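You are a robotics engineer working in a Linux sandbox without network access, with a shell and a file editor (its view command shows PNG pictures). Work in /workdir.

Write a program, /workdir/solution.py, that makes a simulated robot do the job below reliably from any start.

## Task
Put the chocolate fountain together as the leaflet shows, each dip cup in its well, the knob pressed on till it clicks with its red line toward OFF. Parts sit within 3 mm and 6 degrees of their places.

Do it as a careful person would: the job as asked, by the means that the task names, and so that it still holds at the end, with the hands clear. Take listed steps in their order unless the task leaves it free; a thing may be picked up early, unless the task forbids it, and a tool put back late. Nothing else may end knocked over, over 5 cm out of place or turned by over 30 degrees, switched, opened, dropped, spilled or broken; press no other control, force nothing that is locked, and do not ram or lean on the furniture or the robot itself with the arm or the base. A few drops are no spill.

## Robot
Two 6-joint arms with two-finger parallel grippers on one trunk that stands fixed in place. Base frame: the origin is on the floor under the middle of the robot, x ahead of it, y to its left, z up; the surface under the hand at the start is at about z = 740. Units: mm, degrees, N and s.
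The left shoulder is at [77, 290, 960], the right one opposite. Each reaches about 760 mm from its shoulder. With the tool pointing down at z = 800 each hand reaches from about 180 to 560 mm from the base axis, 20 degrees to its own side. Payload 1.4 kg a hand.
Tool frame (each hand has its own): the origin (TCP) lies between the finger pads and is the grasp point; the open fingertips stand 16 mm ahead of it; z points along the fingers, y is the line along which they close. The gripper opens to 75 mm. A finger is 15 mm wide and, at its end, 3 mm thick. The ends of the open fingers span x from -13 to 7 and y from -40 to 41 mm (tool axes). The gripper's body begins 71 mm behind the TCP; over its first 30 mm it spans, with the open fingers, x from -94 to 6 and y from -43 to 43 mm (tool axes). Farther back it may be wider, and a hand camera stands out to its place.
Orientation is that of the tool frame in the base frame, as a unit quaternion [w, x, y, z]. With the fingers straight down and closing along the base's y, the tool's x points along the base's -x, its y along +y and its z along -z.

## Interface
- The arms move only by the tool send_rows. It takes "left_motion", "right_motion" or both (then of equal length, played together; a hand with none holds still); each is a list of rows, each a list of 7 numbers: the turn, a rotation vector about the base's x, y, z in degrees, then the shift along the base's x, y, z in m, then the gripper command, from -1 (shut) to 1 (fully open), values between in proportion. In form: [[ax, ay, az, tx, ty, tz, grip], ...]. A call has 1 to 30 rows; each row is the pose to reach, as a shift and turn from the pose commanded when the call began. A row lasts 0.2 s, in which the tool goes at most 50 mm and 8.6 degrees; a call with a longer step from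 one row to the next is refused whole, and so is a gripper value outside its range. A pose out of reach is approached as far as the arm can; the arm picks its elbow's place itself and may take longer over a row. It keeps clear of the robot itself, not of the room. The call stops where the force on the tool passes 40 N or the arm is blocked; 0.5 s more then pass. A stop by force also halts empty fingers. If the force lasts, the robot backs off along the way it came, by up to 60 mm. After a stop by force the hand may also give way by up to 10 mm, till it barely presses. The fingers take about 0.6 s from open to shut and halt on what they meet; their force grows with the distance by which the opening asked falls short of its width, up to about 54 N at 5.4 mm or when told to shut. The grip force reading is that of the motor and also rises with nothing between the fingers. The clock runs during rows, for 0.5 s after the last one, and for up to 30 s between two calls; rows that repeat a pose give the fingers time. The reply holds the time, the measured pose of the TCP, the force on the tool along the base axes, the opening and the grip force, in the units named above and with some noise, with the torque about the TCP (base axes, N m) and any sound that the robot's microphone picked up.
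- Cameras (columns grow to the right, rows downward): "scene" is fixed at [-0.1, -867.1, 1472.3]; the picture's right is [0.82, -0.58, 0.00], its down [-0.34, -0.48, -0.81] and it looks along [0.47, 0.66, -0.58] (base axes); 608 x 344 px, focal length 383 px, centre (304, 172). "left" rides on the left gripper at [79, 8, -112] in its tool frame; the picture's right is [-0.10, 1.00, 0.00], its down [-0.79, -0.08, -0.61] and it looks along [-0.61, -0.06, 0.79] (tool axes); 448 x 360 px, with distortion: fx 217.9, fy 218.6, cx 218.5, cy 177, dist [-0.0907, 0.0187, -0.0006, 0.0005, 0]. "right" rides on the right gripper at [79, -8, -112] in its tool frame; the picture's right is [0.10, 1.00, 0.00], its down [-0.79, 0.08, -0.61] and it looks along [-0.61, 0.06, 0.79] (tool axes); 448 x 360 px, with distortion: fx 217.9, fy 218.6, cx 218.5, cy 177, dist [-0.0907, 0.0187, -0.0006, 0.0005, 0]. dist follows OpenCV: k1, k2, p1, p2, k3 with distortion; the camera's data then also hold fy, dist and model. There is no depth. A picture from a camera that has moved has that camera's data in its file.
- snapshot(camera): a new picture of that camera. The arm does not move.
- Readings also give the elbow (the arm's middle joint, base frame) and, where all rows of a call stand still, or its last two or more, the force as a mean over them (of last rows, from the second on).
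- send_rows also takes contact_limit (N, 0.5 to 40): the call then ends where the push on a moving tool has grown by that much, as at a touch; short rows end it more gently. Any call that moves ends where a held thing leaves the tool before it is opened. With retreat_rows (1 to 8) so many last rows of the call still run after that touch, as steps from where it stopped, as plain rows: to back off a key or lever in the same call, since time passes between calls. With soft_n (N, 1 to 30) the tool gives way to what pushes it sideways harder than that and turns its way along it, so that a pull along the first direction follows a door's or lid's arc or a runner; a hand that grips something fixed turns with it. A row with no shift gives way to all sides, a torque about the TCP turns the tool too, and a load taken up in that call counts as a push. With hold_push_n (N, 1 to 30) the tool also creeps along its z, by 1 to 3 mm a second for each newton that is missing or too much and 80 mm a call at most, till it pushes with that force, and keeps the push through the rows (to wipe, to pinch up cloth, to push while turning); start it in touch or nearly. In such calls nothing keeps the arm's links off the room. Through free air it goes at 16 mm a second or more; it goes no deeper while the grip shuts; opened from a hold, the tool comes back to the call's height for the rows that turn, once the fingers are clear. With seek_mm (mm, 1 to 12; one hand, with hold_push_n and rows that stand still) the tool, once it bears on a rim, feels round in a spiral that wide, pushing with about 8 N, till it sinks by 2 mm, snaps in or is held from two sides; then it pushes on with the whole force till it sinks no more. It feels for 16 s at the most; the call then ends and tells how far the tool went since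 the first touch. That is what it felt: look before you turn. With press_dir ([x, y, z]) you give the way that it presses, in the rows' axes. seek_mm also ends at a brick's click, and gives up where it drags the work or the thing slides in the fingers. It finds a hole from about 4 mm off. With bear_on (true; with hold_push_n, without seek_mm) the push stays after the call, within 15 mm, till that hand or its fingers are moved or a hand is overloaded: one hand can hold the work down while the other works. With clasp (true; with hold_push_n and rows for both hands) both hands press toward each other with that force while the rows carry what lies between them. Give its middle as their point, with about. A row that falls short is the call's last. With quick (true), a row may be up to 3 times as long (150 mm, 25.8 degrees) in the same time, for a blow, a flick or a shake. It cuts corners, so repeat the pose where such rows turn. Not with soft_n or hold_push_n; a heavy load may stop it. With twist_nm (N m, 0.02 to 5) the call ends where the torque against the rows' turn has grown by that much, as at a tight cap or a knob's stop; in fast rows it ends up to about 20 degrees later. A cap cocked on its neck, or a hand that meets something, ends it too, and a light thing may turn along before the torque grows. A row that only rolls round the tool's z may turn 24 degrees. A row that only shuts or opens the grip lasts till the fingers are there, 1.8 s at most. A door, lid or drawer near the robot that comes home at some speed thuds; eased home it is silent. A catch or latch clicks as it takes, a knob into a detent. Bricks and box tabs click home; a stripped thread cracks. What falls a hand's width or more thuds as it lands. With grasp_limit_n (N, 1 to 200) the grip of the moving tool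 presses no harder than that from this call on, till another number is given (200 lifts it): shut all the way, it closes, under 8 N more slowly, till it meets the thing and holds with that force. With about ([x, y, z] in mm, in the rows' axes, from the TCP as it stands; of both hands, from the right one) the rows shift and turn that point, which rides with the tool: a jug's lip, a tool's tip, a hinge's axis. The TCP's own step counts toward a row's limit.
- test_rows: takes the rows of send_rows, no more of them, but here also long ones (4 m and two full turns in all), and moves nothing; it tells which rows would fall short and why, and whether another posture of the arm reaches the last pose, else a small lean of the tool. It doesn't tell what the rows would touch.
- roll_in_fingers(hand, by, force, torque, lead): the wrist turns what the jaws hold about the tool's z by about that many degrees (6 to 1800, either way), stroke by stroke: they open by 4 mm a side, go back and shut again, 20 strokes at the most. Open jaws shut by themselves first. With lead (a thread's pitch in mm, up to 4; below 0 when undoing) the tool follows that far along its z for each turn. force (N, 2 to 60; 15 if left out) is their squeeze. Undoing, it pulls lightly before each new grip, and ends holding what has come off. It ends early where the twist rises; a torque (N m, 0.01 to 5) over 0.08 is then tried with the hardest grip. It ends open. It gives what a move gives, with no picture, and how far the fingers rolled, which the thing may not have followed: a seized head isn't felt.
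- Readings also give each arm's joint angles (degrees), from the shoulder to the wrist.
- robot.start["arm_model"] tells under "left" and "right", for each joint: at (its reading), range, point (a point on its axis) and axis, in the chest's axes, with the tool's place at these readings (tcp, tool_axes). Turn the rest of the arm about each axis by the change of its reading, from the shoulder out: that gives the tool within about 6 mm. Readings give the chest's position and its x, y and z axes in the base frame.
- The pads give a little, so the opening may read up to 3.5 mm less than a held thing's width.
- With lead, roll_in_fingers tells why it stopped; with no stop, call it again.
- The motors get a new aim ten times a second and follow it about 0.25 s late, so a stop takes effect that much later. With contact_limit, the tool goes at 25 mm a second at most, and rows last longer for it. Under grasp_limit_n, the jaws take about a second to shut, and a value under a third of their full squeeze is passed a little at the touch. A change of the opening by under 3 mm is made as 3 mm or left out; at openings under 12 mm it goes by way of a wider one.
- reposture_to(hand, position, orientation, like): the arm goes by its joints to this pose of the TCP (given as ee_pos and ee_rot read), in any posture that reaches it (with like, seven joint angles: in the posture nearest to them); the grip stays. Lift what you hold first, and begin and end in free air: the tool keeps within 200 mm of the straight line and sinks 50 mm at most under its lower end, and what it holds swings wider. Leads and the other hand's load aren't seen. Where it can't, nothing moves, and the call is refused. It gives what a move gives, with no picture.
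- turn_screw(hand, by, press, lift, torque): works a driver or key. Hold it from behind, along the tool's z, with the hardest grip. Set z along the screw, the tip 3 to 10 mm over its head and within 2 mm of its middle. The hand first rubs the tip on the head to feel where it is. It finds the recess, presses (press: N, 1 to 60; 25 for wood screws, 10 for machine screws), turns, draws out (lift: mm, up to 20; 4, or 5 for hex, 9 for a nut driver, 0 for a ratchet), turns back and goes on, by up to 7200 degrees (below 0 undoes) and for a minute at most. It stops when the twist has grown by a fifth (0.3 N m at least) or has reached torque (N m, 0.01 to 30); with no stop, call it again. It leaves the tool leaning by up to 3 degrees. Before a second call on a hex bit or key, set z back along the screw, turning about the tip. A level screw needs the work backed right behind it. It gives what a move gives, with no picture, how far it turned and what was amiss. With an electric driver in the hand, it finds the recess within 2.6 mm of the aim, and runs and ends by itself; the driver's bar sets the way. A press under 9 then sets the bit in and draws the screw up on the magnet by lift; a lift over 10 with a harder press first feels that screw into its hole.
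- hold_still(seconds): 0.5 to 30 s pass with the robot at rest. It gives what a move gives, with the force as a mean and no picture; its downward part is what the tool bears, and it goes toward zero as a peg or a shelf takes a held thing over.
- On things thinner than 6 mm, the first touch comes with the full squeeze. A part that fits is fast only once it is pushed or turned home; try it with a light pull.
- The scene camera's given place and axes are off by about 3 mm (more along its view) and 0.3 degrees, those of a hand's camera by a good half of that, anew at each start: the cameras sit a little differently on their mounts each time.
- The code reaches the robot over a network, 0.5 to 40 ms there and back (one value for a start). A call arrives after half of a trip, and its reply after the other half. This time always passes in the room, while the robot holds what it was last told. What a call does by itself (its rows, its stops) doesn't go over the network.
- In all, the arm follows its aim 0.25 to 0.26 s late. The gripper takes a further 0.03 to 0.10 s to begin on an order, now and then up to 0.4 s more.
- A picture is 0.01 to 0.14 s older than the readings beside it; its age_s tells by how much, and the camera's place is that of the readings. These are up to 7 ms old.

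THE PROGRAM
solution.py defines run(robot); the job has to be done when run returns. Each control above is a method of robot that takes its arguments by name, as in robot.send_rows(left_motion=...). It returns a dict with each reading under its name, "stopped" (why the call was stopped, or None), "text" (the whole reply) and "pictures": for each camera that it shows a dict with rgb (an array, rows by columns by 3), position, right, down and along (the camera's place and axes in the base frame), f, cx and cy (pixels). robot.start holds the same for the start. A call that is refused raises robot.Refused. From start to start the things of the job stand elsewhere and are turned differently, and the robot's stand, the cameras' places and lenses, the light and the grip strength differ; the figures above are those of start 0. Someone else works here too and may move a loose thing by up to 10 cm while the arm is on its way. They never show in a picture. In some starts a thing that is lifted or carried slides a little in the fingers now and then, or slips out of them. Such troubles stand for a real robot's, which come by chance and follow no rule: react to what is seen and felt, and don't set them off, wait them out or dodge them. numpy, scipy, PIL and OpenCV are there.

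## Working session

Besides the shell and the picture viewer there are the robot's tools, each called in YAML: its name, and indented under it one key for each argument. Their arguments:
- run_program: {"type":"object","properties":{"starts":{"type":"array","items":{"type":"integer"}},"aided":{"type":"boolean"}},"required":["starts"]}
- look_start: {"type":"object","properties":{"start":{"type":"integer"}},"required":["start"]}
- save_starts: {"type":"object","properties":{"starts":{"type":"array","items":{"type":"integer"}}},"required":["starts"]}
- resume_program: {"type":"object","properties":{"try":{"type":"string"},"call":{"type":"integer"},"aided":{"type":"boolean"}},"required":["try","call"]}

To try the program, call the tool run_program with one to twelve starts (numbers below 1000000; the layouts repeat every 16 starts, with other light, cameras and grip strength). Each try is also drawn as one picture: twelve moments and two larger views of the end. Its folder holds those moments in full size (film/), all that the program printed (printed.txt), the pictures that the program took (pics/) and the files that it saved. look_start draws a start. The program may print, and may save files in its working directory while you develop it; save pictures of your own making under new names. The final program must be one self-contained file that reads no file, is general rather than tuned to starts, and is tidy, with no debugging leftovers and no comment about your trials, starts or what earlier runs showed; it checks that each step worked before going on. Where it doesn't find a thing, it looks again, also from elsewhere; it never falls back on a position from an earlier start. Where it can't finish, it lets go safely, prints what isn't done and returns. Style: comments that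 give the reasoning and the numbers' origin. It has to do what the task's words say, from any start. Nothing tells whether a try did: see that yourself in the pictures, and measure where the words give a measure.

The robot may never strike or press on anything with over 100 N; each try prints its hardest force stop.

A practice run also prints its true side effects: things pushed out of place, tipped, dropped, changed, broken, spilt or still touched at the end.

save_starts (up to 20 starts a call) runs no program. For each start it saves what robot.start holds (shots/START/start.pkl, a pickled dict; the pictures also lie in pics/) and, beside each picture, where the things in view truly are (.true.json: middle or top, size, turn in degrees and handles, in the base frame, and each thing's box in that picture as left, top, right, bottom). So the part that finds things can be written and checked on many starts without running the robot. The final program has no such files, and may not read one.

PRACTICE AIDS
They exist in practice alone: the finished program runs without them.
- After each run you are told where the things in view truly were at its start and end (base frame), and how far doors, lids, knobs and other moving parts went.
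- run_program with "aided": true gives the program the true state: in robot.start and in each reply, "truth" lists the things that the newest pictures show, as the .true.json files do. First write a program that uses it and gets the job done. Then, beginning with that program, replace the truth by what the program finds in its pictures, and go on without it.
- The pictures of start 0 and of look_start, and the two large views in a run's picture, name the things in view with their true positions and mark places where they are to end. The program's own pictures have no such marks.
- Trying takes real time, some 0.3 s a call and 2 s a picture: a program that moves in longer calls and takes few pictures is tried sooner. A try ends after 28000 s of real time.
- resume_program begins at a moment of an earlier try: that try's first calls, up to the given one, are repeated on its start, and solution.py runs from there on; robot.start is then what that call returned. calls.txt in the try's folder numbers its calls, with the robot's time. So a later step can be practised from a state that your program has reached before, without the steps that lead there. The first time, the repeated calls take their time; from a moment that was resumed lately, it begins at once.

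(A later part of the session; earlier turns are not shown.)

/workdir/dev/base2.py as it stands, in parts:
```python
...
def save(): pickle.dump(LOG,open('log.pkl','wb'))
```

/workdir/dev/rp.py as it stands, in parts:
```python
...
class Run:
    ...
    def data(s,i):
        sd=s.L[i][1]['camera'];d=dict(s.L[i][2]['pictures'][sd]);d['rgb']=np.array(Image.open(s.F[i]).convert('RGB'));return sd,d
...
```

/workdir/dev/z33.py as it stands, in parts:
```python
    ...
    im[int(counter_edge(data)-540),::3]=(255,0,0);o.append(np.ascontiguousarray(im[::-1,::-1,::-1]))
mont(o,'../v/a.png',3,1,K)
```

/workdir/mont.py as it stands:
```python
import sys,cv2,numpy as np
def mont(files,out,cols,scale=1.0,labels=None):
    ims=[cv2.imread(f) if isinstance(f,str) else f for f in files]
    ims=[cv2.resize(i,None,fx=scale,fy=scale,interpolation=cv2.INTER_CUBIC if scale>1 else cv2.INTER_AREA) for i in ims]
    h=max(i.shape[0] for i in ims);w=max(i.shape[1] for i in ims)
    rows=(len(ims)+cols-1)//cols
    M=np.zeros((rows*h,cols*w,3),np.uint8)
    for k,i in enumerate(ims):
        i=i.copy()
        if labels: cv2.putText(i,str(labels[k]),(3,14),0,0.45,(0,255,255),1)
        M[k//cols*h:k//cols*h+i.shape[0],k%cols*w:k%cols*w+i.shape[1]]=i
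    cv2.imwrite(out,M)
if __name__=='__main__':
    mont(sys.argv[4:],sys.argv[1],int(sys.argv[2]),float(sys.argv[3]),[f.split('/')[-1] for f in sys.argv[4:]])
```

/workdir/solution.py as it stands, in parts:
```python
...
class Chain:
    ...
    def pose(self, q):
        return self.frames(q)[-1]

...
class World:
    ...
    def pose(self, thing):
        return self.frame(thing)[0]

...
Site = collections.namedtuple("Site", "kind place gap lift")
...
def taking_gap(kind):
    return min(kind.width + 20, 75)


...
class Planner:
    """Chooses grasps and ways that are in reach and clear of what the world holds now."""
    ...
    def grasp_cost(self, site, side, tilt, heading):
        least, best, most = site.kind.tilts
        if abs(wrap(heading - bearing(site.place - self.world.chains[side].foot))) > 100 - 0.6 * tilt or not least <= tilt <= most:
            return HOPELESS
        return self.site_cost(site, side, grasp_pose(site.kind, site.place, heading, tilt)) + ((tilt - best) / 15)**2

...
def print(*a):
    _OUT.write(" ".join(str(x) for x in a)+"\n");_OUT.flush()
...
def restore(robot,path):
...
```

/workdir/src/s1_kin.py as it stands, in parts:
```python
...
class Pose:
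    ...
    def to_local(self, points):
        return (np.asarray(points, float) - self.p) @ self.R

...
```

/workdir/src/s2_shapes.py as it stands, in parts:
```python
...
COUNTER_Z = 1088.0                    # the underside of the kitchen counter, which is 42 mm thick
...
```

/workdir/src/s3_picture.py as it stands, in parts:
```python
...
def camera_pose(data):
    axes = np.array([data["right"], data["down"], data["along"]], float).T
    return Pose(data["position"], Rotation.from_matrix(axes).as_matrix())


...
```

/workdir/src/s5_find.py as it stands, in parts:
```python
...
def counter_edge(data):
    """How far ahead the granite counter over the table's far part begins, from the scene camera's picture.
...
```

```bash
cd /workdir; for d in runs/044_start*; do echo $d $(grep -c UNABLE $d/out.txt); grep -E "TRUE|  plumb" $d/out.txt | sed -e 's/^  plumb.*array(\(.*\))\]$/  est \1/' -e 's/TRUE \(after\|before\|END.\).*\(cr1021:[^ ]*\).*/\1 \2/' | grep -v before | tr '\n' '|' | cut -c1-500; echo; done
```

```text
runs/044_start100 0
  est [ 0.6, -0.6]|END1 cr1021:1.0,-1.1/0|after cr1021:1.0,-0.1/0|  est [0.9, 0.4]|END2 cr1021:1.0,-0.1/0|

runs/044_start103 2
  est [-0.3, -0. ]|END1 cr1021:1.1,-0.8/0|after cr1021:1.1,0.2/0|  est [0., 1.]|END2 cr1021:1.1,0.2/0|

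runs/044_start104 1
  est [-0. ,  0.5]|END1 cr1021:1.0,-0.7/0|after cr1021:0.0,0.3/0|  est [-1.1,  1.3]|END2 cr1021:0.0,0.3/0|

runs/044_start106 12

runs/044_start109 0
  est [ 0.1, -0.7]|END1 cr1021:-0.7,0.1/0|after cr1021:-0.7,-0.9/0|  est [ 0.2, -1.3]|END2 cr1021:-0.7,-0.9/0|

runs/044_start110 0
  est [0.4, 0.6]|END1 cr1021:1.1,-0.8/0|after cr1021:0.1,-0.8/0|  est [-0.2, -0. ]|END2 cr1021:0.1,-0.8/0|

runs/044_start118 1
  est [ 0.6, -0.3]|END1 cr1021:1.0,-0.7/0|after cr1021:1.0,-0.7/0|  est [ 0.6, -0.2]|END2 cr1021:1.0,-0.7/0|

runs/044_start95 0
  est [ 0.2, -0.8]|END1 cr1021:1.0,-1.7/0|after cr1021:3.0,-1.7/0|  est [ 2.2, -1.6]|after cr1021:0.0,-1.7/0|  est [-0. , -1.5]|END2 cr1021:0.0,-1.7/0|

runs/044_start96 0
  est [-1.3, -0.3]|END1 cr1021:-1.0,-1.1/0|after cr1021:1.0,-0.1/0|  est [0.9, 0.1]|END2 cr1021:1.0,-0.1/0|

runs/044_start97 7
  est [-1.5, -1.8]|after cr1021:-1.0,-1.4/0|  est [-1.3, -0.8]|END1 cr1021:-1.0,-1.4/0|after cr1021:1.0,-0.4/0|  est [ 0.8, -0.3]|END2 cr1021:1.0,-0.4/0|

runs/044_start98 0
  est [ 1.3, -0.3]|END1 cr1021:2.0,-1.0/0|after cr1021:0.0,-1.0/0|  est [-0.1, -0. ]|END2 cr1021:0.0,-1.0/0|

runs/044_start99 0
  est [-0.4,  0.9]|END1 cr1021:-1.0,0.9/0|after cr1021:-1.0,-0.1/0|  est [-0.9,  0.4]|END2 cr1021:-1.0,-0.1/0|
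```

```bash
cd /workdir; for s in 97 103 104 118; do echo == $s; grep -E "UNABLE|DROPPED|MISSING|MOVED|^@|STOP" runs/044_start$s/out.txt | cut -c1-150 | tr '\n' '|' | cut -c1-1500; echo; done; cd dev; python3 sm.py 044 | cut -c1-260
```

```text
== 97
@ 0 call 19|@ 1 call 51|@ 2 call 73|@ 3 call 92|  UNABLE no grasp is in reach and clear of other things|  UNABLE no grasp is in reach and clear of other things|  MISSING []|  UNABLE no grasp is in reach and clear of other things|  UNABLE no grasp is in reach and clear of other things|  MISSING []|  UNABLE there is no room for the hand as it holds it|  UNABLE it is not where it was seen|  MISSING []|  UNABLE it is not where it was seen|  MISSING ['purple cup']|@ 4 call 272|@ 5 call 292|@ 6 call 315|@ 7 call 336|@ 8 call 388|@ 9 call 412|@ 10 call 433|@ 11 call 456|@ 12 call 494|@ 13 call 561|

== 103
@ 0 call 19|  UNABLE its red line was not seen, or not rightly|@ 1 call 61|@ 2 call 80|@ 3 call 100|@ 4 call 120|@ 5 call 138|  UNABLE it has gone from between the fingers|  MISSING ['basin']|@ 6 call 187|@ 7 call 212|@ 8 call 233|@ 9 call 255|@ 10 call 278|@ 11 call 297|@ 12 call 318|@ 13 call 378|

== 104
@ 0 call 19|@ 1 call 50|@ 2 call 87|@ 3 call 108|@ 4 call 126|  UNABLE it has gone from between the fingers|  MISSING ['yellow cup']|@ 5 call 197|@ 6 call 221|@ 7 call 242|@ 8 call 266|@ 9 call 286|@ 10 call 309|@ 11 call 329|@ 12 call 354|@ 13 call 426|

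== 118
@ 0 call 19|@ 1 call 69|@ 2 call 89|@ 3 call 109|@ 4 call 127|@ 5 call 148|@ 6 call 171|@ 7 call 192|  UNABLE it has gone from between the fingers|  MISSING ['large tier']|@ 8 call 241|@ 9 call 265|@ 10 call 286|@ 11 call 307|@ 12 call 328|@ 13 call 388|

044_start100: 413 calls 608s | knob yaw 0.0 base moved [0. 0.] 0 | off: []
  knob: 5 strokes
  yellow cup: 4 dips; 2 downs
044_start103: 428 calls 622s | knob yaw -1.0 base moved [0. 0.] 0 | off: ['pink c [2 0 0] t0']
  knob: 4 strokes; UNABLE its red line was not seen, or not rightly
  basin: VACANT basin 0.09960708645957908; UNABLE it has gone from between the fingers; MISSING ['basin']
044_start104: 474 calls 721s | knob yaw 1.0 base moved [0. 0.] 0 | off: []
  knob: 5 strokes
  yellow cup: 3 dips; 3 downs; VACANT yellow cup 0.08342622715601038; UNABLE it has gone from between the fingers; MISSING ['yellow cup']
  auger: 20 sinks
044_start106: 190 calls 416s | knob yaw -1.0 base moved [0. 0.] 0 | off: ['basin [-123  350  -66] t0', 'long s [  26  204 -116] t0', 'large  [ 137  384 -152] t0', 'short  [-187    0 -176] t0', 'medium [-137 -238 -198] t0', 'small  [-183 -379 -244] t0', 'auger 
  knob: 3 strokes
  pink cup: VACANT pink cup 0.06850163048595778; UNABLE it has gone from between the fingers; MISSING ['pink cup']; UNABLE no grasp is in reach and clear of other things x11; MISSING [] x5
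044_start109: 411 calls 612s | knob yaw -1.0 base moved [0. 0.] 0 | off: []
  knob: 8 strokes
  long sleeve: 5 dips
044_start110: 420 calls 610s | knob yaw -1.0 base moved [0. 0.] 0 | off: []
  knob: 5 strokes
  pink cup: 3 dips; 3 downs
044_start118: 434 calls 648s | knob yaw 0.0 base moved [0. 0.] 0 | off: []
  knob: 3 strokes
  large tier: VACANT large tier 0.142397811214644; UNABLE it has gone from between the fingers; MISSING ['large tier']
044_start95: 403 calls 598s | knob yaw -1.0 base moved [0. 0.] 0 | off: []
  knob: 9 strokes
044_start96: 406 calls 598s | knob yaw -1.0 base moved [0. 0.] 0 | off: []
  knob: 6 strokes
044_start97: 626 calls 968s | knob yaw -1.0 base moved [0. 0.] 0 | off: []
  knob: 6 strokes
  purple cup: 18 dips; 3 downs; UNABLE no grasp is in reach and clear of other things x4; MISSING [] x3; UNABLE there is no room for the hand as it holds it; UNABLE it is not where it was seen x2; VACANT purple cup 0.23220663192725205; MISSING ['purple cup']
  large tier: 5 dips
  small tier: 4 dips
  auger: 20 sinks
044_start98: 474 calls 703s | knob yaw 1.0 base moved [0. 0.] 0 | off: []
  knob: 3 strokes
  yellow cup: 4 dips; 2 downs
  small tier: 5 dips
044_start99: 466 calls 708s | knob yaw 0.0 base moved [0. 0.] 0 | off: []
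  knob: 23 strokes
  short sleeve: 3 dips
  auger: 20 sinks
```

```bash
cd /workdir; awk '/^@ 3 /,/^@ 4 /' runs/044_start97/out.txt | cut -c1-215 | head -110
```

```text
@ 3 call 92
purple cup 158.5
  direct 4394.0 take [1000000.     4716.2] leave [8.3 4.3]
  plan 4394.0 right [ 65.  54. 360.] None
  UNABLE no grasp is in reach and clear of other things
purple cup 158.5
  direct 4394.0 take [1000000.     4716.2] leave [8.3 4.3]
  plan 4394.0 right [ 65.  54. 360.] None
  UNABLE no grasp is in reach and clear of other things
purple cup 158.5
  MISSING []
  direct 4777.0 take [1000000.    5178.] leave [8.3 4.3]
  plan 4777.0 right [ 65.  54. 360.] None
  UNABLE no grasp is in reach and clear of other things
purple cup 217.1
  direct 4777.0 take [1000000.    5178.] leave [8.3 4.3]
  plan 4777.0 right [ 65.  54. 360.] None
  UNABLE no grasp is in reach and clear of other things
purple cup 217.1
  MISSING []
  direct 290.2 take [1000000.     5222.9] leave [8.4 4.3]
  plan 290.2 right [ 63.3 323.6 360. ] None
  sightings []
  #133 r0.77 base 0.00 rest [-0.3  0.2 -0.1] | purple 0.91/67 nudge [ 3.5 -0.5  0.   0.   0. ] seat [ 175.3 -153.4  -12. ] lean 0.0 | err [3.6 1.1 0.5] tilt 0 
  settle 1 [-1.2  0.3 -0. ] [-0.2 -0.4  0.1]
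  jump? right 0.66 -> 0.75 of 45 [ 1.5 -1.  -7.1 -0.7  0.2  0.4]
  #135 r0.66 base 0.00 rest [-0.3  0.2 -0.1] | purple 0.84/25 nudge [ 3.6 -0.2  0.   0.   0. ] seat [ 175.4 -153.2  -12. ] lean 0.0 | err [3.7 1.4 0.5] tilt 0 
  gap 46.5 9.9
  local [-0.4 -0.3  0.1] [-0.9  0.  -0.4]
  #138 r0.86 base 0.00 rest [ 0.2 -0.  -0.1] | purple 1.00/29 nudge [ 3.5 -2.2  0.2 -1.6 -2.8] seat [ 175.6 -156.2    5.7] lean 2.6 | err [6.1 0.2 0.2] tilt 1 
  jump? purple cup 0.70 -> 0.79 of 39 [-3.   1.7  0.7 -0.1  0.6 -0. ]
  #141 r0.76 base 0.79 rest [ 0.5  0.1 -0.6] | purple 0.70/39 nudge [ 3.7 -2.1  0.1 -1.7 -3.1] seat [-2.6  0.5 27.5] lean 0.2 | err [3.2 0.1 0. ] tilt 3 
  jump? right 0.74 -> 0.73 of 267 [ 0.2  0.1 -0.4 -0.1  0.  -0.1]
  jump? base 0.75 -> 0.76 of 126 [ 0.8 -0.5 -0.  -0.   0.  -0.1]
  jump? purple cup 0.74 -> 0.85 of 39 [-3.8  2.   0.4  0.6  1.4 -0. ]
  #143 r0.74 base 0.75 rest [ 0.7  0.5 -0.7] | purple 0.74/39 nudge [ 3.8 -2.1  0.1 -1.7 -3. ] seat [-0.9  0.5 17.6] lean 0.5 | err [4.1 0.2 0.1] tilt 4 
  dip [0. 0.] [ 0.8  0.  17.6] [ 2.8  1.2 11.1] [-1.0, -0.8, 1.9]
  dip [-0.8  0.3] [-0.7  0.3 17. ] [ 1.2  1.3 11. ] [-1.3, -0.6, 1.8]
  jump? right 0.71 -> 0.75 of 200 [-0.4 -0.9  0.8  0.2 -0.2  0.2]
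  jump? base 0.73 -> 0.71 of 113 [-1.6  0.4 -0.   0.  -0.   0. ]
  jump? purple cup 0.40 -> 0.76 of 24 [-4.1  0.3  3.7  0.8  4.6 -0. ]
  JUMP
  #149 r0.74 base 0.72 rest [ 0.1 -0.5 -0.5] | purple 0.76/38 nudge [-0.7 -1.6  3.8 -0.9  1.6] seat [ 2.   0.5 13.2] lean 2.6 | err [4.8 0.5 3.6] tilt 12 
  down [ 2.   0.4 13.2] [0.0, -0.9, 1.4]
  jump? base 0.74 -> 0.77 of 116 [-0.3  0.3 -0.   0.  -0.  -0.2]
  jump? purple cup 0.74 -> 0.95 of 36 [-3.4  3.3 -1.4  3.   5.1  0.2]
  #151 r0.76 base 0.74 rest [ 0.4 -0.8 -0.3] | purple 0.74/36 nudge [-1.3 -1.3  3.6 -0.8  1.8] seat [-2.5 -0.5 14.8] lean 0.9 | err [4.7 0.3 3.3] tilt 10 
  jump? base 0.75 -> 0.74 of 119 [ 0.  -0.4 -0.   0.   0.  -0.1]
  jump? purple cup 0.70 -> 0.90 of 36 [-3.7  3.5 -1.6  3.5  4.8  0.2]
  #153 r0.76 base 0.75 rest [ 0.5 -0.6 -0.2] | purple 0.70/36 nudge [-1.3 -1.3  3.6 -1.2  1.6] seat [-0.9  0.6 17.1] lean 0.2 | err [4.9 0.3 3.6] tilt 10 
  dip [ 0.1 -0.7] [-1.3 -0.7 16.4] [ 3.9  0.2 12.3] [-2.1, -1.4, 2.9]
  dip [1.2 0.7] [ 1.6  0.3 16. ] [ 4.3  2.3 11.5] [-1.7, -1.1, 2.0]
  jump? purple cup 0.66 -> 0.78 of 36 [-3.7  2.1 -0.7  3.2  4.5  0.2]
  #159 r0.76 base 0.77 rest [ 0.6 -0.5 -0.2] | purple 0.66/36 nudge [-1.8 -1.1  4.5 -0.7  2.4] seat [-1.  -0.1 18.1] lean 0.9 | err [ 6.3 -0.4  3.6] tilt 15 
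  dip [-2.2 -0.2] [-1.2  0.5 19.2] [ 1.7  1.5 12.8] [-0.6, -0.1, 2.4]
  dip [ 2.1 -0.6] [ 1.7 -0.4 14.6] [ 5.9  0.7 11.1] [-1.0, 0.5, 3.5]
  jump? right 0.72 -> 0.74 of 225 [ 0.1 -0.4  0.5  0.1  0.1 -0. ]
  jump? base 0.69 -> 0.73 of 126 [-0.5  0.4 -0.  -0.  -0.  -0.1]
  jump? purple cup 0.61 -> 0.83 of 35 [-4.4  2.3 -0.4  3.9  6.9  0.3]
  #165 r0.72 base 0.69 rest [ 0.5 -0.8 -0.1] | purple 0.61/35 nudge [-2.  -1.   5.1 -0.5  2.6] seat [-0.9 -0.5 18. ] lean 0.4 | err [7.1 0.3 3.5] tilt 17 
  dip [-0.7  1.2] [-1.2 -0.9 17.6] [ 4.1  2.3 12. ] [0.0, -0.7, 1.4]
  dip [-1.4 -1.2] [-1.5 -1.  15.8] [ 2.7  0.4 12.6] [-1.9, -0.8, 1.0]
  jump? right 0.67 -> 0.68 of 223 [-0.1 -0.   0.3  0.1  0.  -0.1]
  jump? base 0.68 -> 0.68 of 123 [-0.2 -0.1  0.  -0.  -0.  -0.1]
  jump? purple cup 0.57 -> 0.58 of 36 [-1.6  1.2  1.2  2.9  3.3  0.1]
  #171 r0.67 base 0.68 rest [ 0.4 -0.7 -0. ] | purple 0.57/36 nudge [-2.4 -0.8  5.4 -0.2  2.8] seat [ 0.9  1.8 18.5] lean 0.3 | err [7.9 0.5 3. ] tilt 19 
  dip [3.  0.5] [ 3.8  0.9 19.2] [ 6.3  1.2 11.4] [-1.5, 0.4, 1.9]
  dip [-3.1  0.6] [-3.3 -0.1 16.7] [ 1.   2.6 13.1] [-1.2, -1.4, 2.4]
  jump? right 0.58 -> 0.69 of 225 [ 0.3  0.8 -0.2 -0.1  0.  -0.1]
  JUMP
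  jump? base 0.71 -> 0.70 of 125 [-0.8 -0.1 -0.  -0.   0.  -0. ]
  jump? purple cup 0.51 -> 0.61 of 36 [-0.6  0.7  1.6  3.4  4.4  0.2]
  #177 r0.69 base 0.71 rest [ 0.9  0.6 -0.1] | purple 0.51/36 nudge [-2.8 -0.5  5.6  0.   3. ] seat [ 0.1  2.6 18.9] lean 0.2 | err [8.1 0.3 3.4] tilt 19 
  jump? right 0.70 -> 0.71 of 221 [-0.1  0.2 -0.3 -0.1 -0.   0. ]
  jump? base 0.67 -> 0.69 of 121 [ 0.4 -0.4 -0.  -0.   0.  -0.2]
  jump? purple cup 0.52 -> 0.52 of 36 [-0.4  0.2  1.3  2.3  3.5  0.1]
  #179 r0.70 base 0.67 rest [ 0.8  0.8 -0.3] | purple 0.52/36 nudge [-3.2 -0.3  5.9  0.3  3.5] seat [-0.8  0.5 18.2] lean 0.7 | err [8.3 0.3 3.7] tilt 20 
  dip [ 1.5 -1.4] [ 0.7 -1.1 18.2] [ 4.3 -0.3 12.5] [-2.2, -0.4, 2.1]
  dip [1.1 1.6] [ 1.1  1.1 16.4] [ 4.5  3.4 12. ] [-0.7, -0.6, 2.2]
  jump? right 0.68 -> 0.68 of 212 [ 0.   0.1 -0.1  0.   0.  -0. ]
  jump? base 0.68 -> 0.66 of 118 [-0.2 -0.  -0.   0.   0.   0.2]
  jump? purple cup 0.42 -> 0.54 of 35 [-0.4  0.2  1.4  2.   3.8  0.1]
  #185 r0.68 base 0.68 rest [ 0.7  0.8 -0.4] | purple 0.42/35 nudge [-3.5 -0.1  6.   0.6  3.8] seat [-0.3 -0.4 16.7] lean 0.4 | err [7.7 0.3 3.2] tilt 19 
  dip [-3.4 -0.9] [-3.4 -0.1 17.4] [ 0.7  1.1 13.7] [-1.4, -1.7, 3.2]
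  dip [ 3.9 -0.4] [ 3.3 -0.5 16.4] [ 6.2  0.2 11.5] [-1.3, 0.2, 1.4]
  jump? right 0.56 -> 0.70 of 217 [-0.  -1.6  1.1  0.2  0.1 -0. ]
  JUMP
  jump? base 0.68 -> 0.65 of 120 [-1.2  1.2  0.  -0.  -0.   0.2]
  jump? purple cup 0.47 -> 0.65 of 35 [-0.7  0.6  1.3  4.   5.4  0.2]
  #191 r0.70 base 0.68 rest [ 0.8 -1.   0.5] | purple 0.47/35 nudge [-3.8  0.2  6.2  0.9  4.2] seat [ 0.4 -1.6 16.8] lean 0.7 | err [7.5 0.2 3.3] tilt 20 
  dip [-2.4  1.5] [-1.8  1.9 18.8] [ 1.6  2.8 12.8] [-1.6, -0.5, 4.6]
  dip [-0.6 -1.9] [-1.3 -2.2 15.6] [ 2.5  0.2 12.6] [2.4, -0.8, -0.8]
  jump? right 0.63 -> 0.66 of 217 [ 0.2  0.4 -0.2 -0.1  0.  -0. ]
  jump? base 0.63 -> 0.65 of 121 [ 0.8 -0.8  0.  -0.   0.  -0.1]
  jump? purple cup 0.41 -> 0.47 of 34 [ 2.8 -0.6  2.7  3.3  3.2  0.1]
  #197 r0.63 base 0.63 rest [ 1.  -0.4  0.4] | purple 0.41/34 nudge [-4.2  0.5  6.2  1.1  4.4] seat [ 0.5  1.  18.6] lean 0.2 | err [ 8.3 -0.3  3.1] tilt 21 
  dip [3.4 1.3] [ 2.6  1.1 18. ] [ 5.5  1.7 10.7] [-2.0, -0.9, 1.4]
  jump? base 0.71 -> 0.76 of 17 [ 1.6  1.7  0.   0.  -0.   0.1]
  #201 r0.82 base 0.71 rest [ 0.5 -0.9  0. ] | purple 0.00/0 nudge [-4.2  0.5  6.2  1.1  4.4] seat [8.6 3.3 9.8] lean 2.3 | err [8.7 0.4 3.3] tilt 21 
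  down [8.7 2.9 9.8] [-0.2, -0.3, 1.5]
  jump? right 0.67 -> 0.64 of 217 [ 0.3 -0.   0.   0.1  0.1 -0. ]
  jump? base 0.70 -> 0.60 of 121 [-1.3  0.2  0.  -0.   0.   0.6]
  jump? purple cup 0.31 -> 0.41 of 34 [-0.5 -0.2  2.3  5.5  7.3  0.3]
  #203 r0.67 base 0.70 rest [ 0.7 -0.5  0.1] | purple 0.31/34 nudge [-5.   0.9  6.7  1.4  4.9] seat [-1.9 -1.8 17.1] lean 1.1 | err [8.3 0.2 3.6] tilt 24 
  UNABLE there is no room for the hand as it holds it
purple cup 367.4
  replan 100.1 Move(side='right', tilt=np.float64(63.25062529840426), take_heading=np.float64(323.594402702304), leave_heading=10, stop_over=array([ 500. , -240. ,  746.2]), tip=15)
  jump? right 0.66 -> 0.68 of 316 [-0.4 -0.4  0.3 -0.2  0.1 -0.1]
  jump? purple cup 0.22 -> 0.37 of 34 [-11.2   8.   -1.3  10.7  14.2   0.6]
  #205 r0.66 base 0.77 rest [-0.2  0.2 -0.2] | purple 0.22/34 nudge [-5.1  1.   7.2  1.5  5. ] seat [ -17.4 -101.7   23.4] lean 15.0 | err [8.8 1.9 2.1] tilt 38 
```

```bash
cd /workdir; for d in runs/0[234]*_start*; do s=${d##*start}; awk -v d=$d -v l=$((s%16)) '/^[a-z ]+ [0-9.]+$/{p=$0} /^  plan /{if($2>120)print l,d,p,$0}' $d/out.txt 2>/dev/null; done | sort -n | cut -c1-120 | awk '{k=$2 $3 $4; if(!(k in s)){s[k]=1;print}}' | head -70; sed -n '/def plan(self/,/def free_places/p' src/s8_job.py | tail -32
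```

```text
1 runs/044_start97 purple cup 158.5   plan 4394.0 right [ 65.  54. 360.] None
2 runs/022_start2 knob 35.7   plan 1274.2 left [ 45.5 315.9 605.9] [335. -75. 740.]
2 runs/023_start2 knob 18.2   plan 189.7 left [ 45.6 315.  605. ] [335. -75. 740.]
2 runs/023_start2 knob 52.5   plan 172.4 left [ 45.3 315.1 655.1] [335.  30. 740.]
2 runs/029_start34 knob 19.9   plan 188.7 left [ 45.2 314.9 654.9] [335.  30. 740.]
2 runs/033_start34 knob 19.3   plan 315.1 left [ 46.  315.5 665.5] [335.  30. 740.]
2 runs/036_start66 knob 19.3   plan 274.0 left [ 45.8 315.1 655.1] [335.  30. 740.]
2 runs/041_start82 knob 19.0   plan 239.6 left [ 45.5 315.1 665.1] [335.  30. 740.]
2 runs/044_start98 knob 19.2   plan 273.9 left [ 45.7 314.9 664.9] [335.  30. 740.]
5 runs/029_start37 large  1.16   plan 1000006.7 right [ 31.8 317.  387.1] None
5 runs/029_start37 large tier 340.8   plan 1000006.7 right [ 31.8 317.  387.1] None
6 runs/022_start6 knob 0.13   plan 1000045.8 right [41.2 78.   7. ] None
6 runs/022_start6 knob 212.1   plan 1000045.8 right [41.2 78.   7. ] None
6 runs/029_start38 knob 0.07   plan 274.2 right [44.4 10.8 80.8] [335.  75. 740.]
6 runs/029_start38 knob 1008.0   plan 245.2 right [ 51.3  31.  331. ] [410. -30. 740.]
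6 runs/029_start38 knob 1058.7   plan 241.7 right [53.8 29.3 89.3] [335.  75. 740.]
6 runs/029_start38 knob 990.2   plan 253.2 right [46.7 22.  92. ] [335. -90. 740.]
10 runs/033_start42 pink cup 129.6   plan 190.4 right [ 59.1  30.7 383.1] None
10 runs/036_start74 pink cup 114.0   plan 189.9 right [ 59.   31.  387.2] None
10 runs/041_start90 pink cup 111.2   plan 171.7 right [ 59.4  31.5 384.4] None
10 runs/044_start106 pink c 0.45   plan 6445.0 right [ 64.5 353.  381.7] None
10 runs/044_start106 pink cup 115.4   plan 173.9 right [ 60.6  31.  381.1] None
12 runs/033_start44 teal cup 89.5   plan 154.5 right [ 55.6  -4.2 351.8] None
12 runs/036_start76 teal cup 82.7   plan 154.4 right [ 57.2  -4.  351.4] None
                second = pair_costs(over, leave)
                offers.append(offer(site, over, [(second + np.roll(allowed, -step)).min() for step in steps], detour))
        cost, move = min(offers, key=lambda offer: offer[0])
        print("  plan", round(cost, 1), move.side, np.array(move[1:4]), move.stop_over)  #dbg
        if cost > BARRED:
            raise Unable("no grasp is in reach and clear of other things")
        return move

    def replan(self, part, move, put_down):
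        """The same for a part that is in the hand already, as it now lies between the fingers."""
        side, world, auger = part.carrier, self.world, part.name == "auger"
        planner, gap = Planner(world, [part, world["holder"]] if auger else [part]), leaving_gap(part.kind)
        seat = Site(part.kind, world.pose(self.base).to_world(self.seat(part)), gap, self.depth(part) + 15)
        moves = [move._replace(leave_heading=heading, stop_over=None) for heading in range(0, 360, 5)]
        offers = [] if put_down else [(planner.site_cost(seat, side, self.over_seat(part, move, 0)), move) for move in moves]
        places = [world.pose(world["holder"]).to_world(IN_HOLDER)] if auger else self.free_places(part, seat.place, seat.place)
        # A part that has slid or swung far may have to be let go from a few mm up, or tipped; it rights itself.
        for drop, tip in itertools.product((0, 6, 15), (0,) if auger else (0, 15, -15, 30, -30)):
            if any(cost < (BARRED if drop or tip else BARRED / 4) for cost, _ in offers):
                break
            for place, move in itertools.product(places, moves[::2]):
                place = place + (drop + part.kind.radius * np.sin(np.radians(abs(tip)))) * UP
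                pose = self.hand_for(part, side, place, move.leave_heading, tip)
                offers.append((planner.site_cost(Site(part.kind, place, gap, self.lift(part)), side, pose) + 100,
                               move._replace(stop_over=place, tip=tip)))
        cost, move = min(offers, default=(HOPELESS, None), key=lambda offer: offer[0])
        print("  replan", round(cost, 1), move)  #dbg
        if cost > BARRED:
            raise Unable("it can't be put anywhere as it is held")
        return move

    def free_places(self, part, here, seat):
```

```bash
cd /workdir; export OMP_NUM_THREADS=1 OPENBLAS_NUM_THREADS=1; for d in runs/0[234]*_start{1,17,33,65,81,97}; do [ -f $d/out.txt ] && echo $d $(awk '/^@ 3 /,/^@ 4 /' $d/out.txt | grep -m1 "  plan"); done
cat > dev/z40.py <<'E'
import sys,pickle,os,numpy as np
sys.path.insert(0,'/workdir');os.chdir('/tmp')
import solution as S
from solution import *
import builtins;print=builtins.print
def load(d,n):
    L=pickle.load(open(d+'/calls.pkl','rb'))
    class R:start=L[0][2]
    return restore(R(),d+'/ck%d.pkl'%n)
if __name__=='__main__':
  for d in sys.argv[2:]:
    job=load('/workdir/runs/'+d,int(sys.argv[1]));w=job.world;part=job.parts[int(sys.argv[1])]
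    print(d,w.pose(part).p,w.pose(w['holder']).p,w.counter)
    pl=Planner(w,[part]);here=Site(part.kind,w.pose(part).p,taking_gap(part.kind),25)
    for tilt in (50,55,60,63,65):
        print(tilt,[(h,int(min(99999,pl.grasp_cost(here,'right',tilt,h)))) for h in range(-55,61,5) if pl.grasp_cost(here,'right',tilt,h)<2e4])
E
python3 dev/z40.py 3 044_start97 037_start81
```

```text
runs/025_start33 plan 28.4 right [ 51.4 321.5 375.3] None
runs/028_start33
runs/035_start65 plan 94.7 right [ 61.9 50.5 360. ] None
runs/037_start81 plan 55.0 right [ 55.7 317.1 372.8] None
runs/044_start97 plan 4394.0 right [ 65. 54. 360.] NoneTraceback (most recent call last):
  File "/workdir/dev/z40.py", line 12, in <module>
    job=load('/workdir/runs/'+d,int(sys.argv[1]));w=job.world;part=job.parts[int(sys.argv[1])]
  File "/workdir/dev/z40.py", line 9, in load
    return restore(R(),d+'/ck%d.pkl'%n)
  File "/workdir/solution.py", line 2190, in restore
    _LOG[0][2]['mounts']=d['mounts'];_EV.clear()
    ~~~~^^^
IndexError: list index out of range
```

```bash
cd /workdir; export OMP_NUM_THREADS=1 OPENBLAS_NUM_THREADS=1; sed -i "s/    return restore(R(),d/    S._LOG.append(L[0]);return restore(R(),d/" dev/z40.py; python3 dev/z40.py 3 044_start97 037_start81 035_start65; grep -m3 -n "purple" runs/044_start97/out.txt | cut -c1-200
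```

```text
044_start97 [ 689.5 -298.1  740. ] [ 577.8 -308.8  740. ] 591.0
50 []
55 []
60 [(-40, 11813), (-35, 5528), (-30, 12626), (40, 12176)]
63 [(-50, 9098), (-45, 7743), (-40, 2297), (-35, 3825), (-30, 12230), (40, 11645), (45, 7176), (50, 9086)]
65 [(-55, 11781), (-50, 5319), (-45, 5333), (-40, 5211), (-35, 4051), (-30, 12801), (40, 11653), (45, 3183), (50, 4716), (55, 6257)]
037_start81 [ 690.5 -293.2  740. ] [ 578.2 -303.5  740. ] 699.0
50 [(-45, 9521), (-40, 179), (-35, 1943), (-30, 11113), (40, 10527), (45, 11458)]
55 [(-50, 9591), (-45, 122), (-40, 51), (-35, 2366), (-30, 10805), (40, 10214), (45, 1792), (50, 5572)]
60 [(-50, 197), (-45, 170), (-40, 1326), (-35, 2225), (-30, 11003), (40, 10327), (45, 1696), (50, 84), (55, 9108)]
63 [(-55, 8603), (-50, 107), (-45, 186), (-40, 203), (-35, 2368), (-30, 10737), (40, 10202), (45, 1813), (50, 77), (55, 2237)]
65 [(-55, 5513), (-50, 4949), (-45, 5196), (-40, 5212), (-35, 3428), (-30, 11191), (40, 10618), (45, 2258), (50, 2104), (55, 2224)]
035_start65 [ 690.9 -293.1  740. ] [ 579.1 -304.5  740. ] 625.0
50 [(-35, 8286), (-30, 11462), (40, 14472)]
55 [(-50, 11563), (-45, 6719), (-40, 132), (-35, 2316), (-30, 10909), (40, 12340), (45, 5358), (50, 10864)]
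60 [(-50, 342), (-45, 1790), (-40, 1923), (-35, 2411), (-30, 11028), (40, 12407), (45, 3608), (50, 129), (55, 8076)]
63 [(-55, 14075), (-50, 146), (-45, 1653), (-40, 1793), (-35, 2429), (-30, 10969), (40, 12287), (45, 3686), (50, 95), (55, 312)]
65 [(-55, 8220), (-50, 4976), (-45, 5216), (-40, 5232), (-35, 3850), (-30, 11267), (40, 12687), (45, 3848), (50, 2124), (55, 2208)]
18:purple 0.32
35:purple 0.37
151:purple cup 158.5
```

```bash
cd /workdir; export OMP_NUM_THREADS=1 OPENBLAS_NUM_THREADS=1; cat dev/z32.py; sed -n '/^def counter_edge/,/^def /p' src/s5_find.py; grep -H "^counter" runs/044_*/out.txt
```

```text
from lib import *
from PIL import Image
import collections,os
D={}
for f in sorted(glob.glob('../runs/*_start*/pics/000_scene.png')+glob.glob('../shots/*/pics/000_scene.png')+glob.glob('../shots/*/000_scene.png')):
    import re
    k=int((re.search(r'_start(\d+)',f) or re.search(r'shots/(\d+)',f)).group(1))
    j=f[:-4]+'.json'
    if k in D or not os.path.exists(j):continue
    d=json.load(open(j));d['rgb']=np.array(Image.open(f).convert('RGB'));D[k]=d
pickle.dump(D,open('scenes.pkl','wb'))
for l in range(16):
    print(l,' '.join('%d:%.0f(%d,%d,%d)'%(k,counter_edge(d),*np.array(d['position'])/100) for k,d in sorted(D.items()) if k%16==l))
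def counter_edge(data):
    """How far ahead the granite counter over the table's far part begins, from the scene camera's picture.

    The picture is laid out flat at the height of the counter's underside. Its edge is where, all
    along a line, the colour changes and a speckle sets in; of lines nearly as good, the nearest is safest.
    """
    if data["position"][2] < COUNTER_Z + 200:  # from its own height it shows no depth: give it much room
        return 630.0
    ahead = np.arange(540.0, 860.0, 4.0)
    grid = np.stack(np.meshgrid(ahead, np.arange(-480, 480, 8.0), [COUNTER_Z], indexing="ij"), -1)[:, :, 0]
    local = camera_pose(data).to_local(grid)
    pixels = (local[..., :2] / local[..., 2:] * data["f"] + [data["cx"], data["cy"]] - 0.5).astype(np.float32)
    tone = cv2.remap(np.log(data["rgb"].astype(np.float32) + 20), pixels, None, cv2.INTER_LINEAR, borderValue=[np.nan] * 3)
    strips = tone.reshape(len(ahead), -1, 10, 3)
    colour, speckle = np.median(strips, 2), np.median(np.abs(np.diff(strips.mean(-1))), 2) + 0.005
    colour = 4 * colour - 3 * colour.mean(-1, keepdims=True)  # its own upper edge differs in brightness only

    def evidence(row):
        step = np.linalg.norm(colour[row + 1:row + 4].mean(0) - colour[row - 3:row].mean(0), axis=-1)
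        onset = np.log(1.5 * speckle[row + 1:row + 16].mean(0) / speckle[row - 10:row - 1].mean(0))
        terms = step.clip(0, 0.9) * onset.clip(0, 1.5)
        return np.nansum(terms) / max(np.isfinite(terms).sum(), 6)  # a few strips alone prove little

    scores = np.array([evidence(row) for row in range(10, len(ahead) - 16)])
    return ahead[10 + np.argmax(scores >= 0.85 * scores.max())]


def red_line(picture, camera, knob):
runs/044_start100/out.txt:counter 683.0
runs/044_start103/out.txt:counter 691.0
runs/044_start104/out.txt:counter 699.0
runs/044_start106/out.txt:counter 671.0
runs/044_start109/out.txt:counter 691.0
runs/044_start110/out.txt:counter 683.0
runs/044_start118/out.txt:counter 731.0
runs/044_start95/out.txt:counter 699.0
runs/044_start96/out.txt:counter 687.0
runs/044_start97/out.txt:counter 591.0
runs/044_start98/out.txt:counter 735.0
runs/044_start99/out.txt:counter 695.0
```

```bash
cd /workdir/dev; export OMP_NUM_THREADS=1 OPENBLAS_NUM_THREADS=1; python3 z32.py; cd ..; python3 -c "
from PIL import Image
ims=[Image.open('runs/%s/pics/000_scene.png'%n) for n in ('044_start97','037_start81')]
o=Image.new('RGB',(1216,344))
for i,m in enumerate(ims):o.paste(m,(608*i,0))
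o.resize((1824,516)).save('v/a.png')"
```

```text
0 0:692(0,-8,14) 16:708(-5,8,21) 32:696(0,-5,17) 48:708(1,-8,15) 64:676(-4,8,22) 80:704(0,10,17) 96:692(0,-5,18)
1 1:692(-5,10,20) 17:680(-5,9,21) 33:696(0,-4,17) 49:692(-5,9,21) 65:630(0,9,12) 81:704(-2,6,19) 97:596(2,-8,14)
2 2:744(1,8,14) 18:740(0,11,15) 34:744(0,-6,20) 50:732(-1,13,18) 66:748(0,-4,17) 82:736(1,-7,19) 98:740(1,8,15)
3 3:688(0,-4,17) 19:692(0,7,14) 35:688(1,1,19) 51:700(-8,13,23) 67:692(1,-7,15) 83:708(-2,-10,22) 99:700(-1,6,20)
4 4:684(0,11,21) 20:696(0,11,16) 36:692(1,8,14) 52:692(1,0,19) 68:688(-2,12,20) 84:684(0,2,18) 100:688(0,14,18)
5 5:684(0,-7,16) 21:692(-2,14,14) 37:688(0,9,23) 53:684(0,-2,18) 69:684(1,6,20) 85:696(-2,17,21)
6 6:736(1,-6,16) 22:740(2,-6,17) 38:740(2,-5,17) 54:736(3,-6,16) 70:732(2,-12,15) 86:756(-5,8,21) 102:744(-3,8,22) 118:736(0,-8,19)
7 7:684(-1,10,22) 23:688(-2,14,18) 39:684(-1,10,22) 55:700(1,8,14) 71:676(-3,-10,21) 87:656(1,8,15) 103:696(1,8,15)
8 8:688(2,-6,16) 24:688(2,-6,16) 40:688(2,-5,17) 56:692(2,-6,16) 72:688(2,-5,17) 88:688(2,-6,17) 104:704(0,8,14)
9 9:676(-3,5,23) 25:684(2,-6,17) 41:688(1,0,18) 57:688(2,-11,17) 73:676(2,-6,16) 89:688(-7,7,18)
10 10:688(2,-5,17) 26:680(-1,-16,23) 42:696(2,-6,16) 58:676(-5,8,21) 74:688(2,-7,15) 90:700(0,4,17) 106:676(1,-8,19)
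11 11:636(1,8,14) 27:628(-1,9,23) 43:640(0,0,18) 59:636(-2,9,22) 75:612(0,7,14) 91:640(0,10,17) 107:640(0,7,15) 123:636(1,8,14)
12 12:700(1,5,16) 28:696(-1,-10,17) 44:696(2,7,14) 60:696(0,-10,18) 76:688(1,4,17) 92:688(-1,7,18)
13 13:688(1,10,16) 29:684(1,7,19) 45:700(1,2,18) 61:630(2,9,11) 77:692(0,10,17) 93:700(0,-7,14) 109:696(1,-8,14)
14 14:696(-2,11,20) 30:688(0,7,19) 46:692(0,7,19) 62:692(2,8,14) 78:692(1,0,19) 94:696(1,5,16) 110:688(2,7,15)
15 15:708(0,-11,18) 31:684(-4,-14,18) 47:700(-3,-10,17) 63:700(0,3,17) 79:684(0,7,23) 95:704(0,2,17)
```

View /workdir/v/a.png

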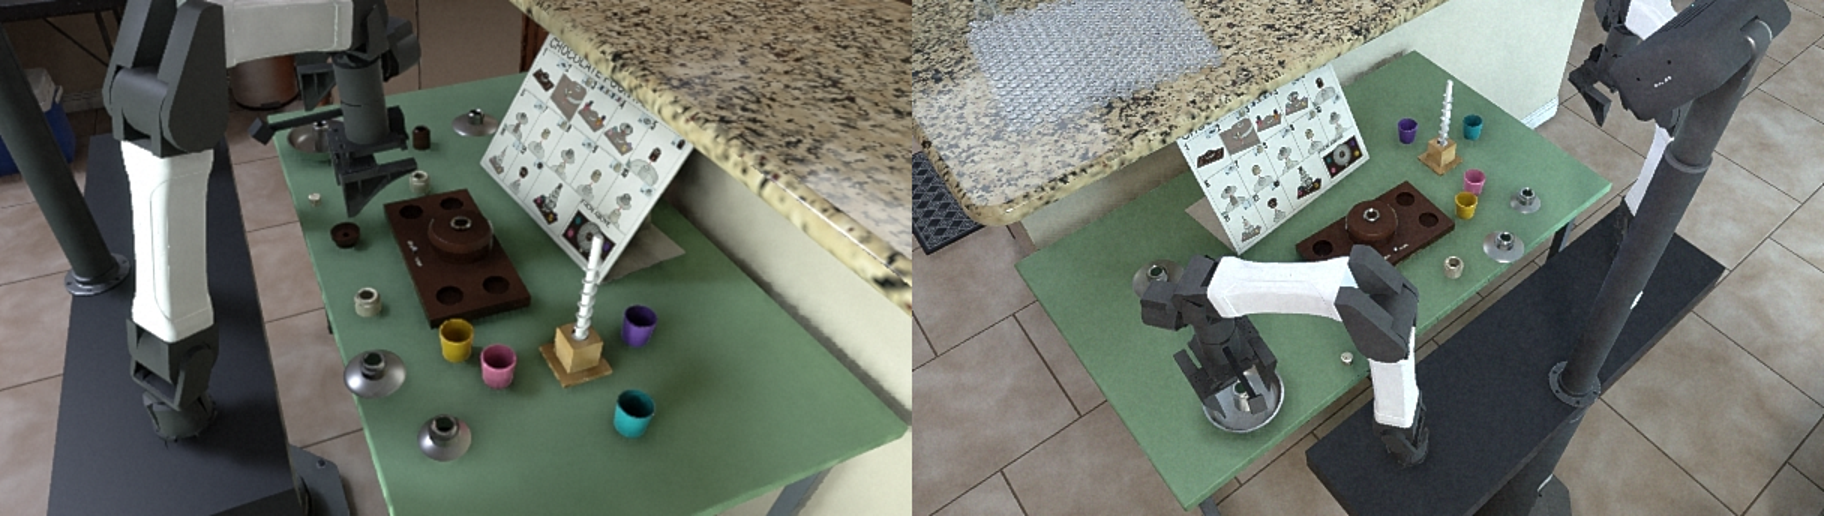

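```bash
cd /workdir/dev; export OMP_NUM_THREADS=1 OPENBLAS_NUM_THREADS=1; cat > z41.py <<'E'
from lib import *
from PIL import Image
D=pickle.load(open('scenes.pkl','rb'))
def flat(data,ahead=np.arange(540.0, 860.0, 4.0)):
    grid = np.stack(np.meshgrid(ahead, np.arange(-480, 480, 8.0), [COUNTER_Z], indexing="ij"), -1)[:, :, 0]
    local = camera_pose(data).to_local(grid)
    pixels = (local[..., :2] / local[..., 2:] * data["f"] + [data["cx"], data["cy"]] - 0.5).astype(np.float32)
    return cv2.remap(data["rgb"],pixels,None,cv2.INTER_LINEAR)
ims=[]
for k in (97,87,75,93,109,27):
    m=cv2.resize(flat(D[k]),None,fx=4,fy=4,interpolation=cv2.INTER_NEAREST);e=int(counter_edge(D[k])-540)
    m[e,:40]=(255,0,0);m[e,-40:]=(255,0,0);cv2.putText(m,str(k),(5,20),0,.6,(255,0,0),2);ims.append(m)
Image.fromarray(np.vstack([np.hstack(ims[:3]),np.hstack(ims[3:])])).save('../v/a.png')
E
python3 z41.py
```

```text
(no output)
```

View /workdir/v/a.png

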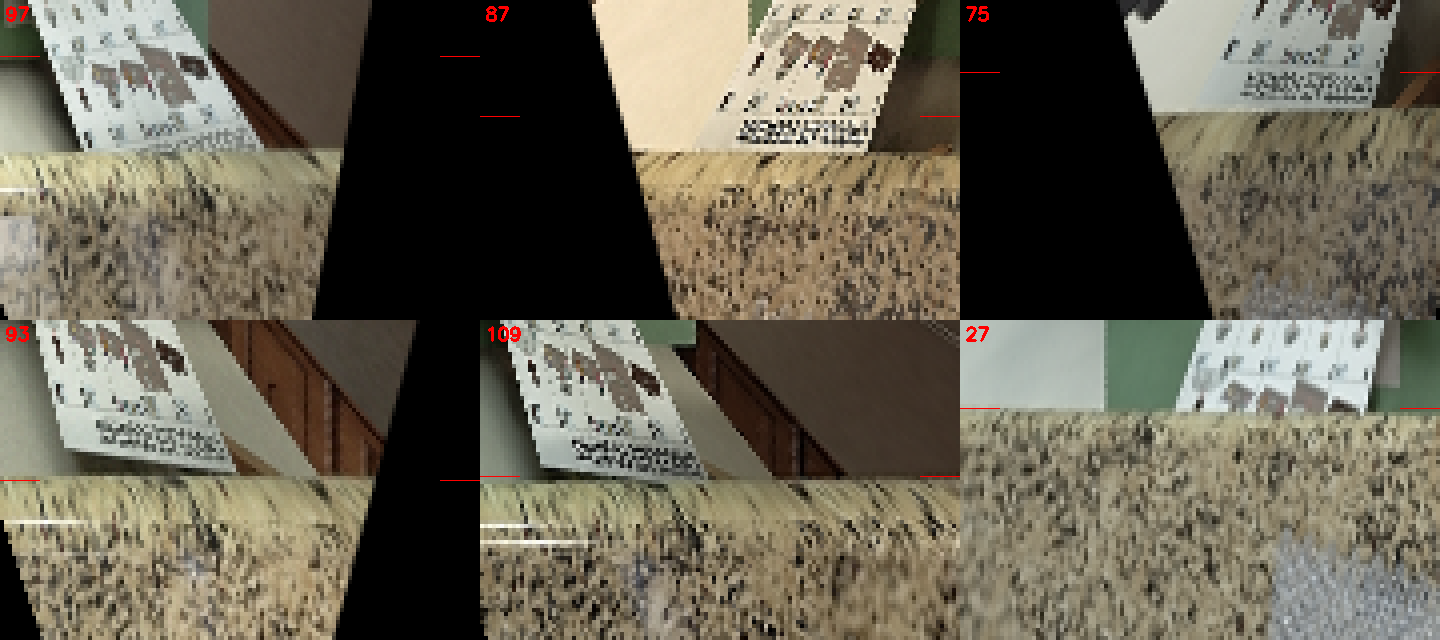

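```bash
cd /workdir/dev; export OMP_NUM_THREADS=1 OPENBLAS_NUM_THREADS=1; cat > z42.py <<'E'
from lib import *
import warnings;warnings.simplefilter('ignore')
D=pickle.load(open('scenes.pkl','rb'))
D={k:d for k,d in D.items() if d['position'][2]>COUNTER_Z+200}
med={l:np.median([counter_edge(d) for k,d in D.items() if k%16==l]) for l in range(16)}
ahead = np.arange(540.0, 860.0, 4.0)
def prep(data):
    grid = np.stack(np.meshgrid(ahead, np.arange(-480, 480, 8.0), [COUNTER_Z], indexing="ij"), -1)[:, :, 0]
    local = camera_pose(data).to_local(grid)
    pixels = (local[..., :2] / local[..., 2:] * data["f"] + [data["cx"], data["cy"]] - 0.5).astype(np.float32)
    return cv2.remap(np.log(data["rgb"].astype(np.float32) + 20), pixels, None, cv2.INTER_LINEAR, borderValue=[np.nan] * 3)
T={k:prep(d) for k,d in D.items()}
def score(tone,w,cap,floor,cap2,power,near):
    strips = tone.reshape(len(ahead), -1, 10, 3)
    colour, speckle = np.median(strips, 2), np.median(np.abs(np.diff(strips.mean(-1))), 2) + 0.005
    colour = w * colour - (w-1) * colour.mean(-1, keepdims=True)
    def evidence(row):
        step = np.linalg.norm(colour[row + 1:row + near+1].mean(0) - colour[row - near:row].mean(0), axis=-1)
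        onset = np.log(1.5 * speckle[row + 1:row + 16].mean(0) / speckle[row - 10:row - 1].mean(0))
        terms = (step.clip(0, cap) * onset.clip(floor, cap2))**power
        return (np.nansum(terms) / max(np.isfinite(terms).sum(), 6))**(1/power)
    return np.array([evidence(row) for row in range(10, len(ahead) - 16)])
R=[]
for p in itertools.product((4,6),(0.5,0.9),(0,0.3,0.6,1.0),(1.0,1.5),(1,0.5),(2,3)):
    errs=[];margins=[]
    for k,t in T.items():
        s=score(t,*p);x=ahead[10:-16];errs.append(x[np.argmax(s>=0.85*s.max())]-med[k%16])
        ok=np.abs(x-med[k%16])<=22;margins.append(s[ok].max()/max(s[~ok].max(),1e-6))
    errs=np.array(errs);m=np.sort(margins);R.append((m[:4].mean(),p,errs.min(),errs.max(),m[:4].round(2),[list(T)[i] for i in np.argsort(margins)[:4]]))
for r in sorted(R,key=lambda r:-r[0])[:10]:print(*r[1:])
print([r[1:] for r in R if r[1]==(4,.9,0,1.5,1,3)])
E
python3 z42.py
```

```text
(4, 0.9, 0.6, 1.5, 0.5, 2) -16.0 18.0 [1.31 1.39 1.6  1.68] [55, 86, 97, 95]
(6, 0.9, 0.6, 1.5, 0.5, 2) -16.0 18.0 [1.33 1.34 1.5  1.57] [86, 55, 95, 33]
(6, 0.9, 1.0, 1.5, 0.5, 2) -16.0 18.0 [1.34 1.34 1.43 1.61] [55, 86, 95, 71]
(4, 0.9, 0.6, 1.0, 0.5, 2) -16.0 18.0 [1.27 1.4  1.48 1.56] [55, 86, 60, 95]
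(4, 0.9, 0.3, 1.5, 0.5, 2) -16.0 18.0 [1.28 1.39 1.48 1.54] [55, 86, 97, 33]
(4, 0.9, 1.0, 1.5, 0.5, 2) -16.0 18.0 [1.3  1.4  1.42 1.55] [55, 86, 97, 60]
(6, 0.9, 0.3, 1.5, 0.5, 2) -16.0 18.0 [1.32 1.32 1.41 1.61] [55, 86, 33, 95]
(6, 0.9, 0.6, 1.0, 0.5, 2) -16.0 18.0 [1.31 1.34 1.41 1.57] [55, 86, 95, 60]
(6, 0.9, 0.3, 1.0, 0.5, 2) -16.0 18.0 [1.28 1.33 1.37 1.53] [55, 86, 33, 95]
(4, 0.9, 0.6, 1.5, 1, 2) -16.0 18.0 [1.32 1.35 1.38 1.45] [55, 97, 86, 2]
[((4, 0.9, 0, 1.5, 1, 3), np.float64(-96.0), np.float64(18.0), array([0.95, 1.1 , 1.12, 1.13]), [97, 55, 75, 87])]
```

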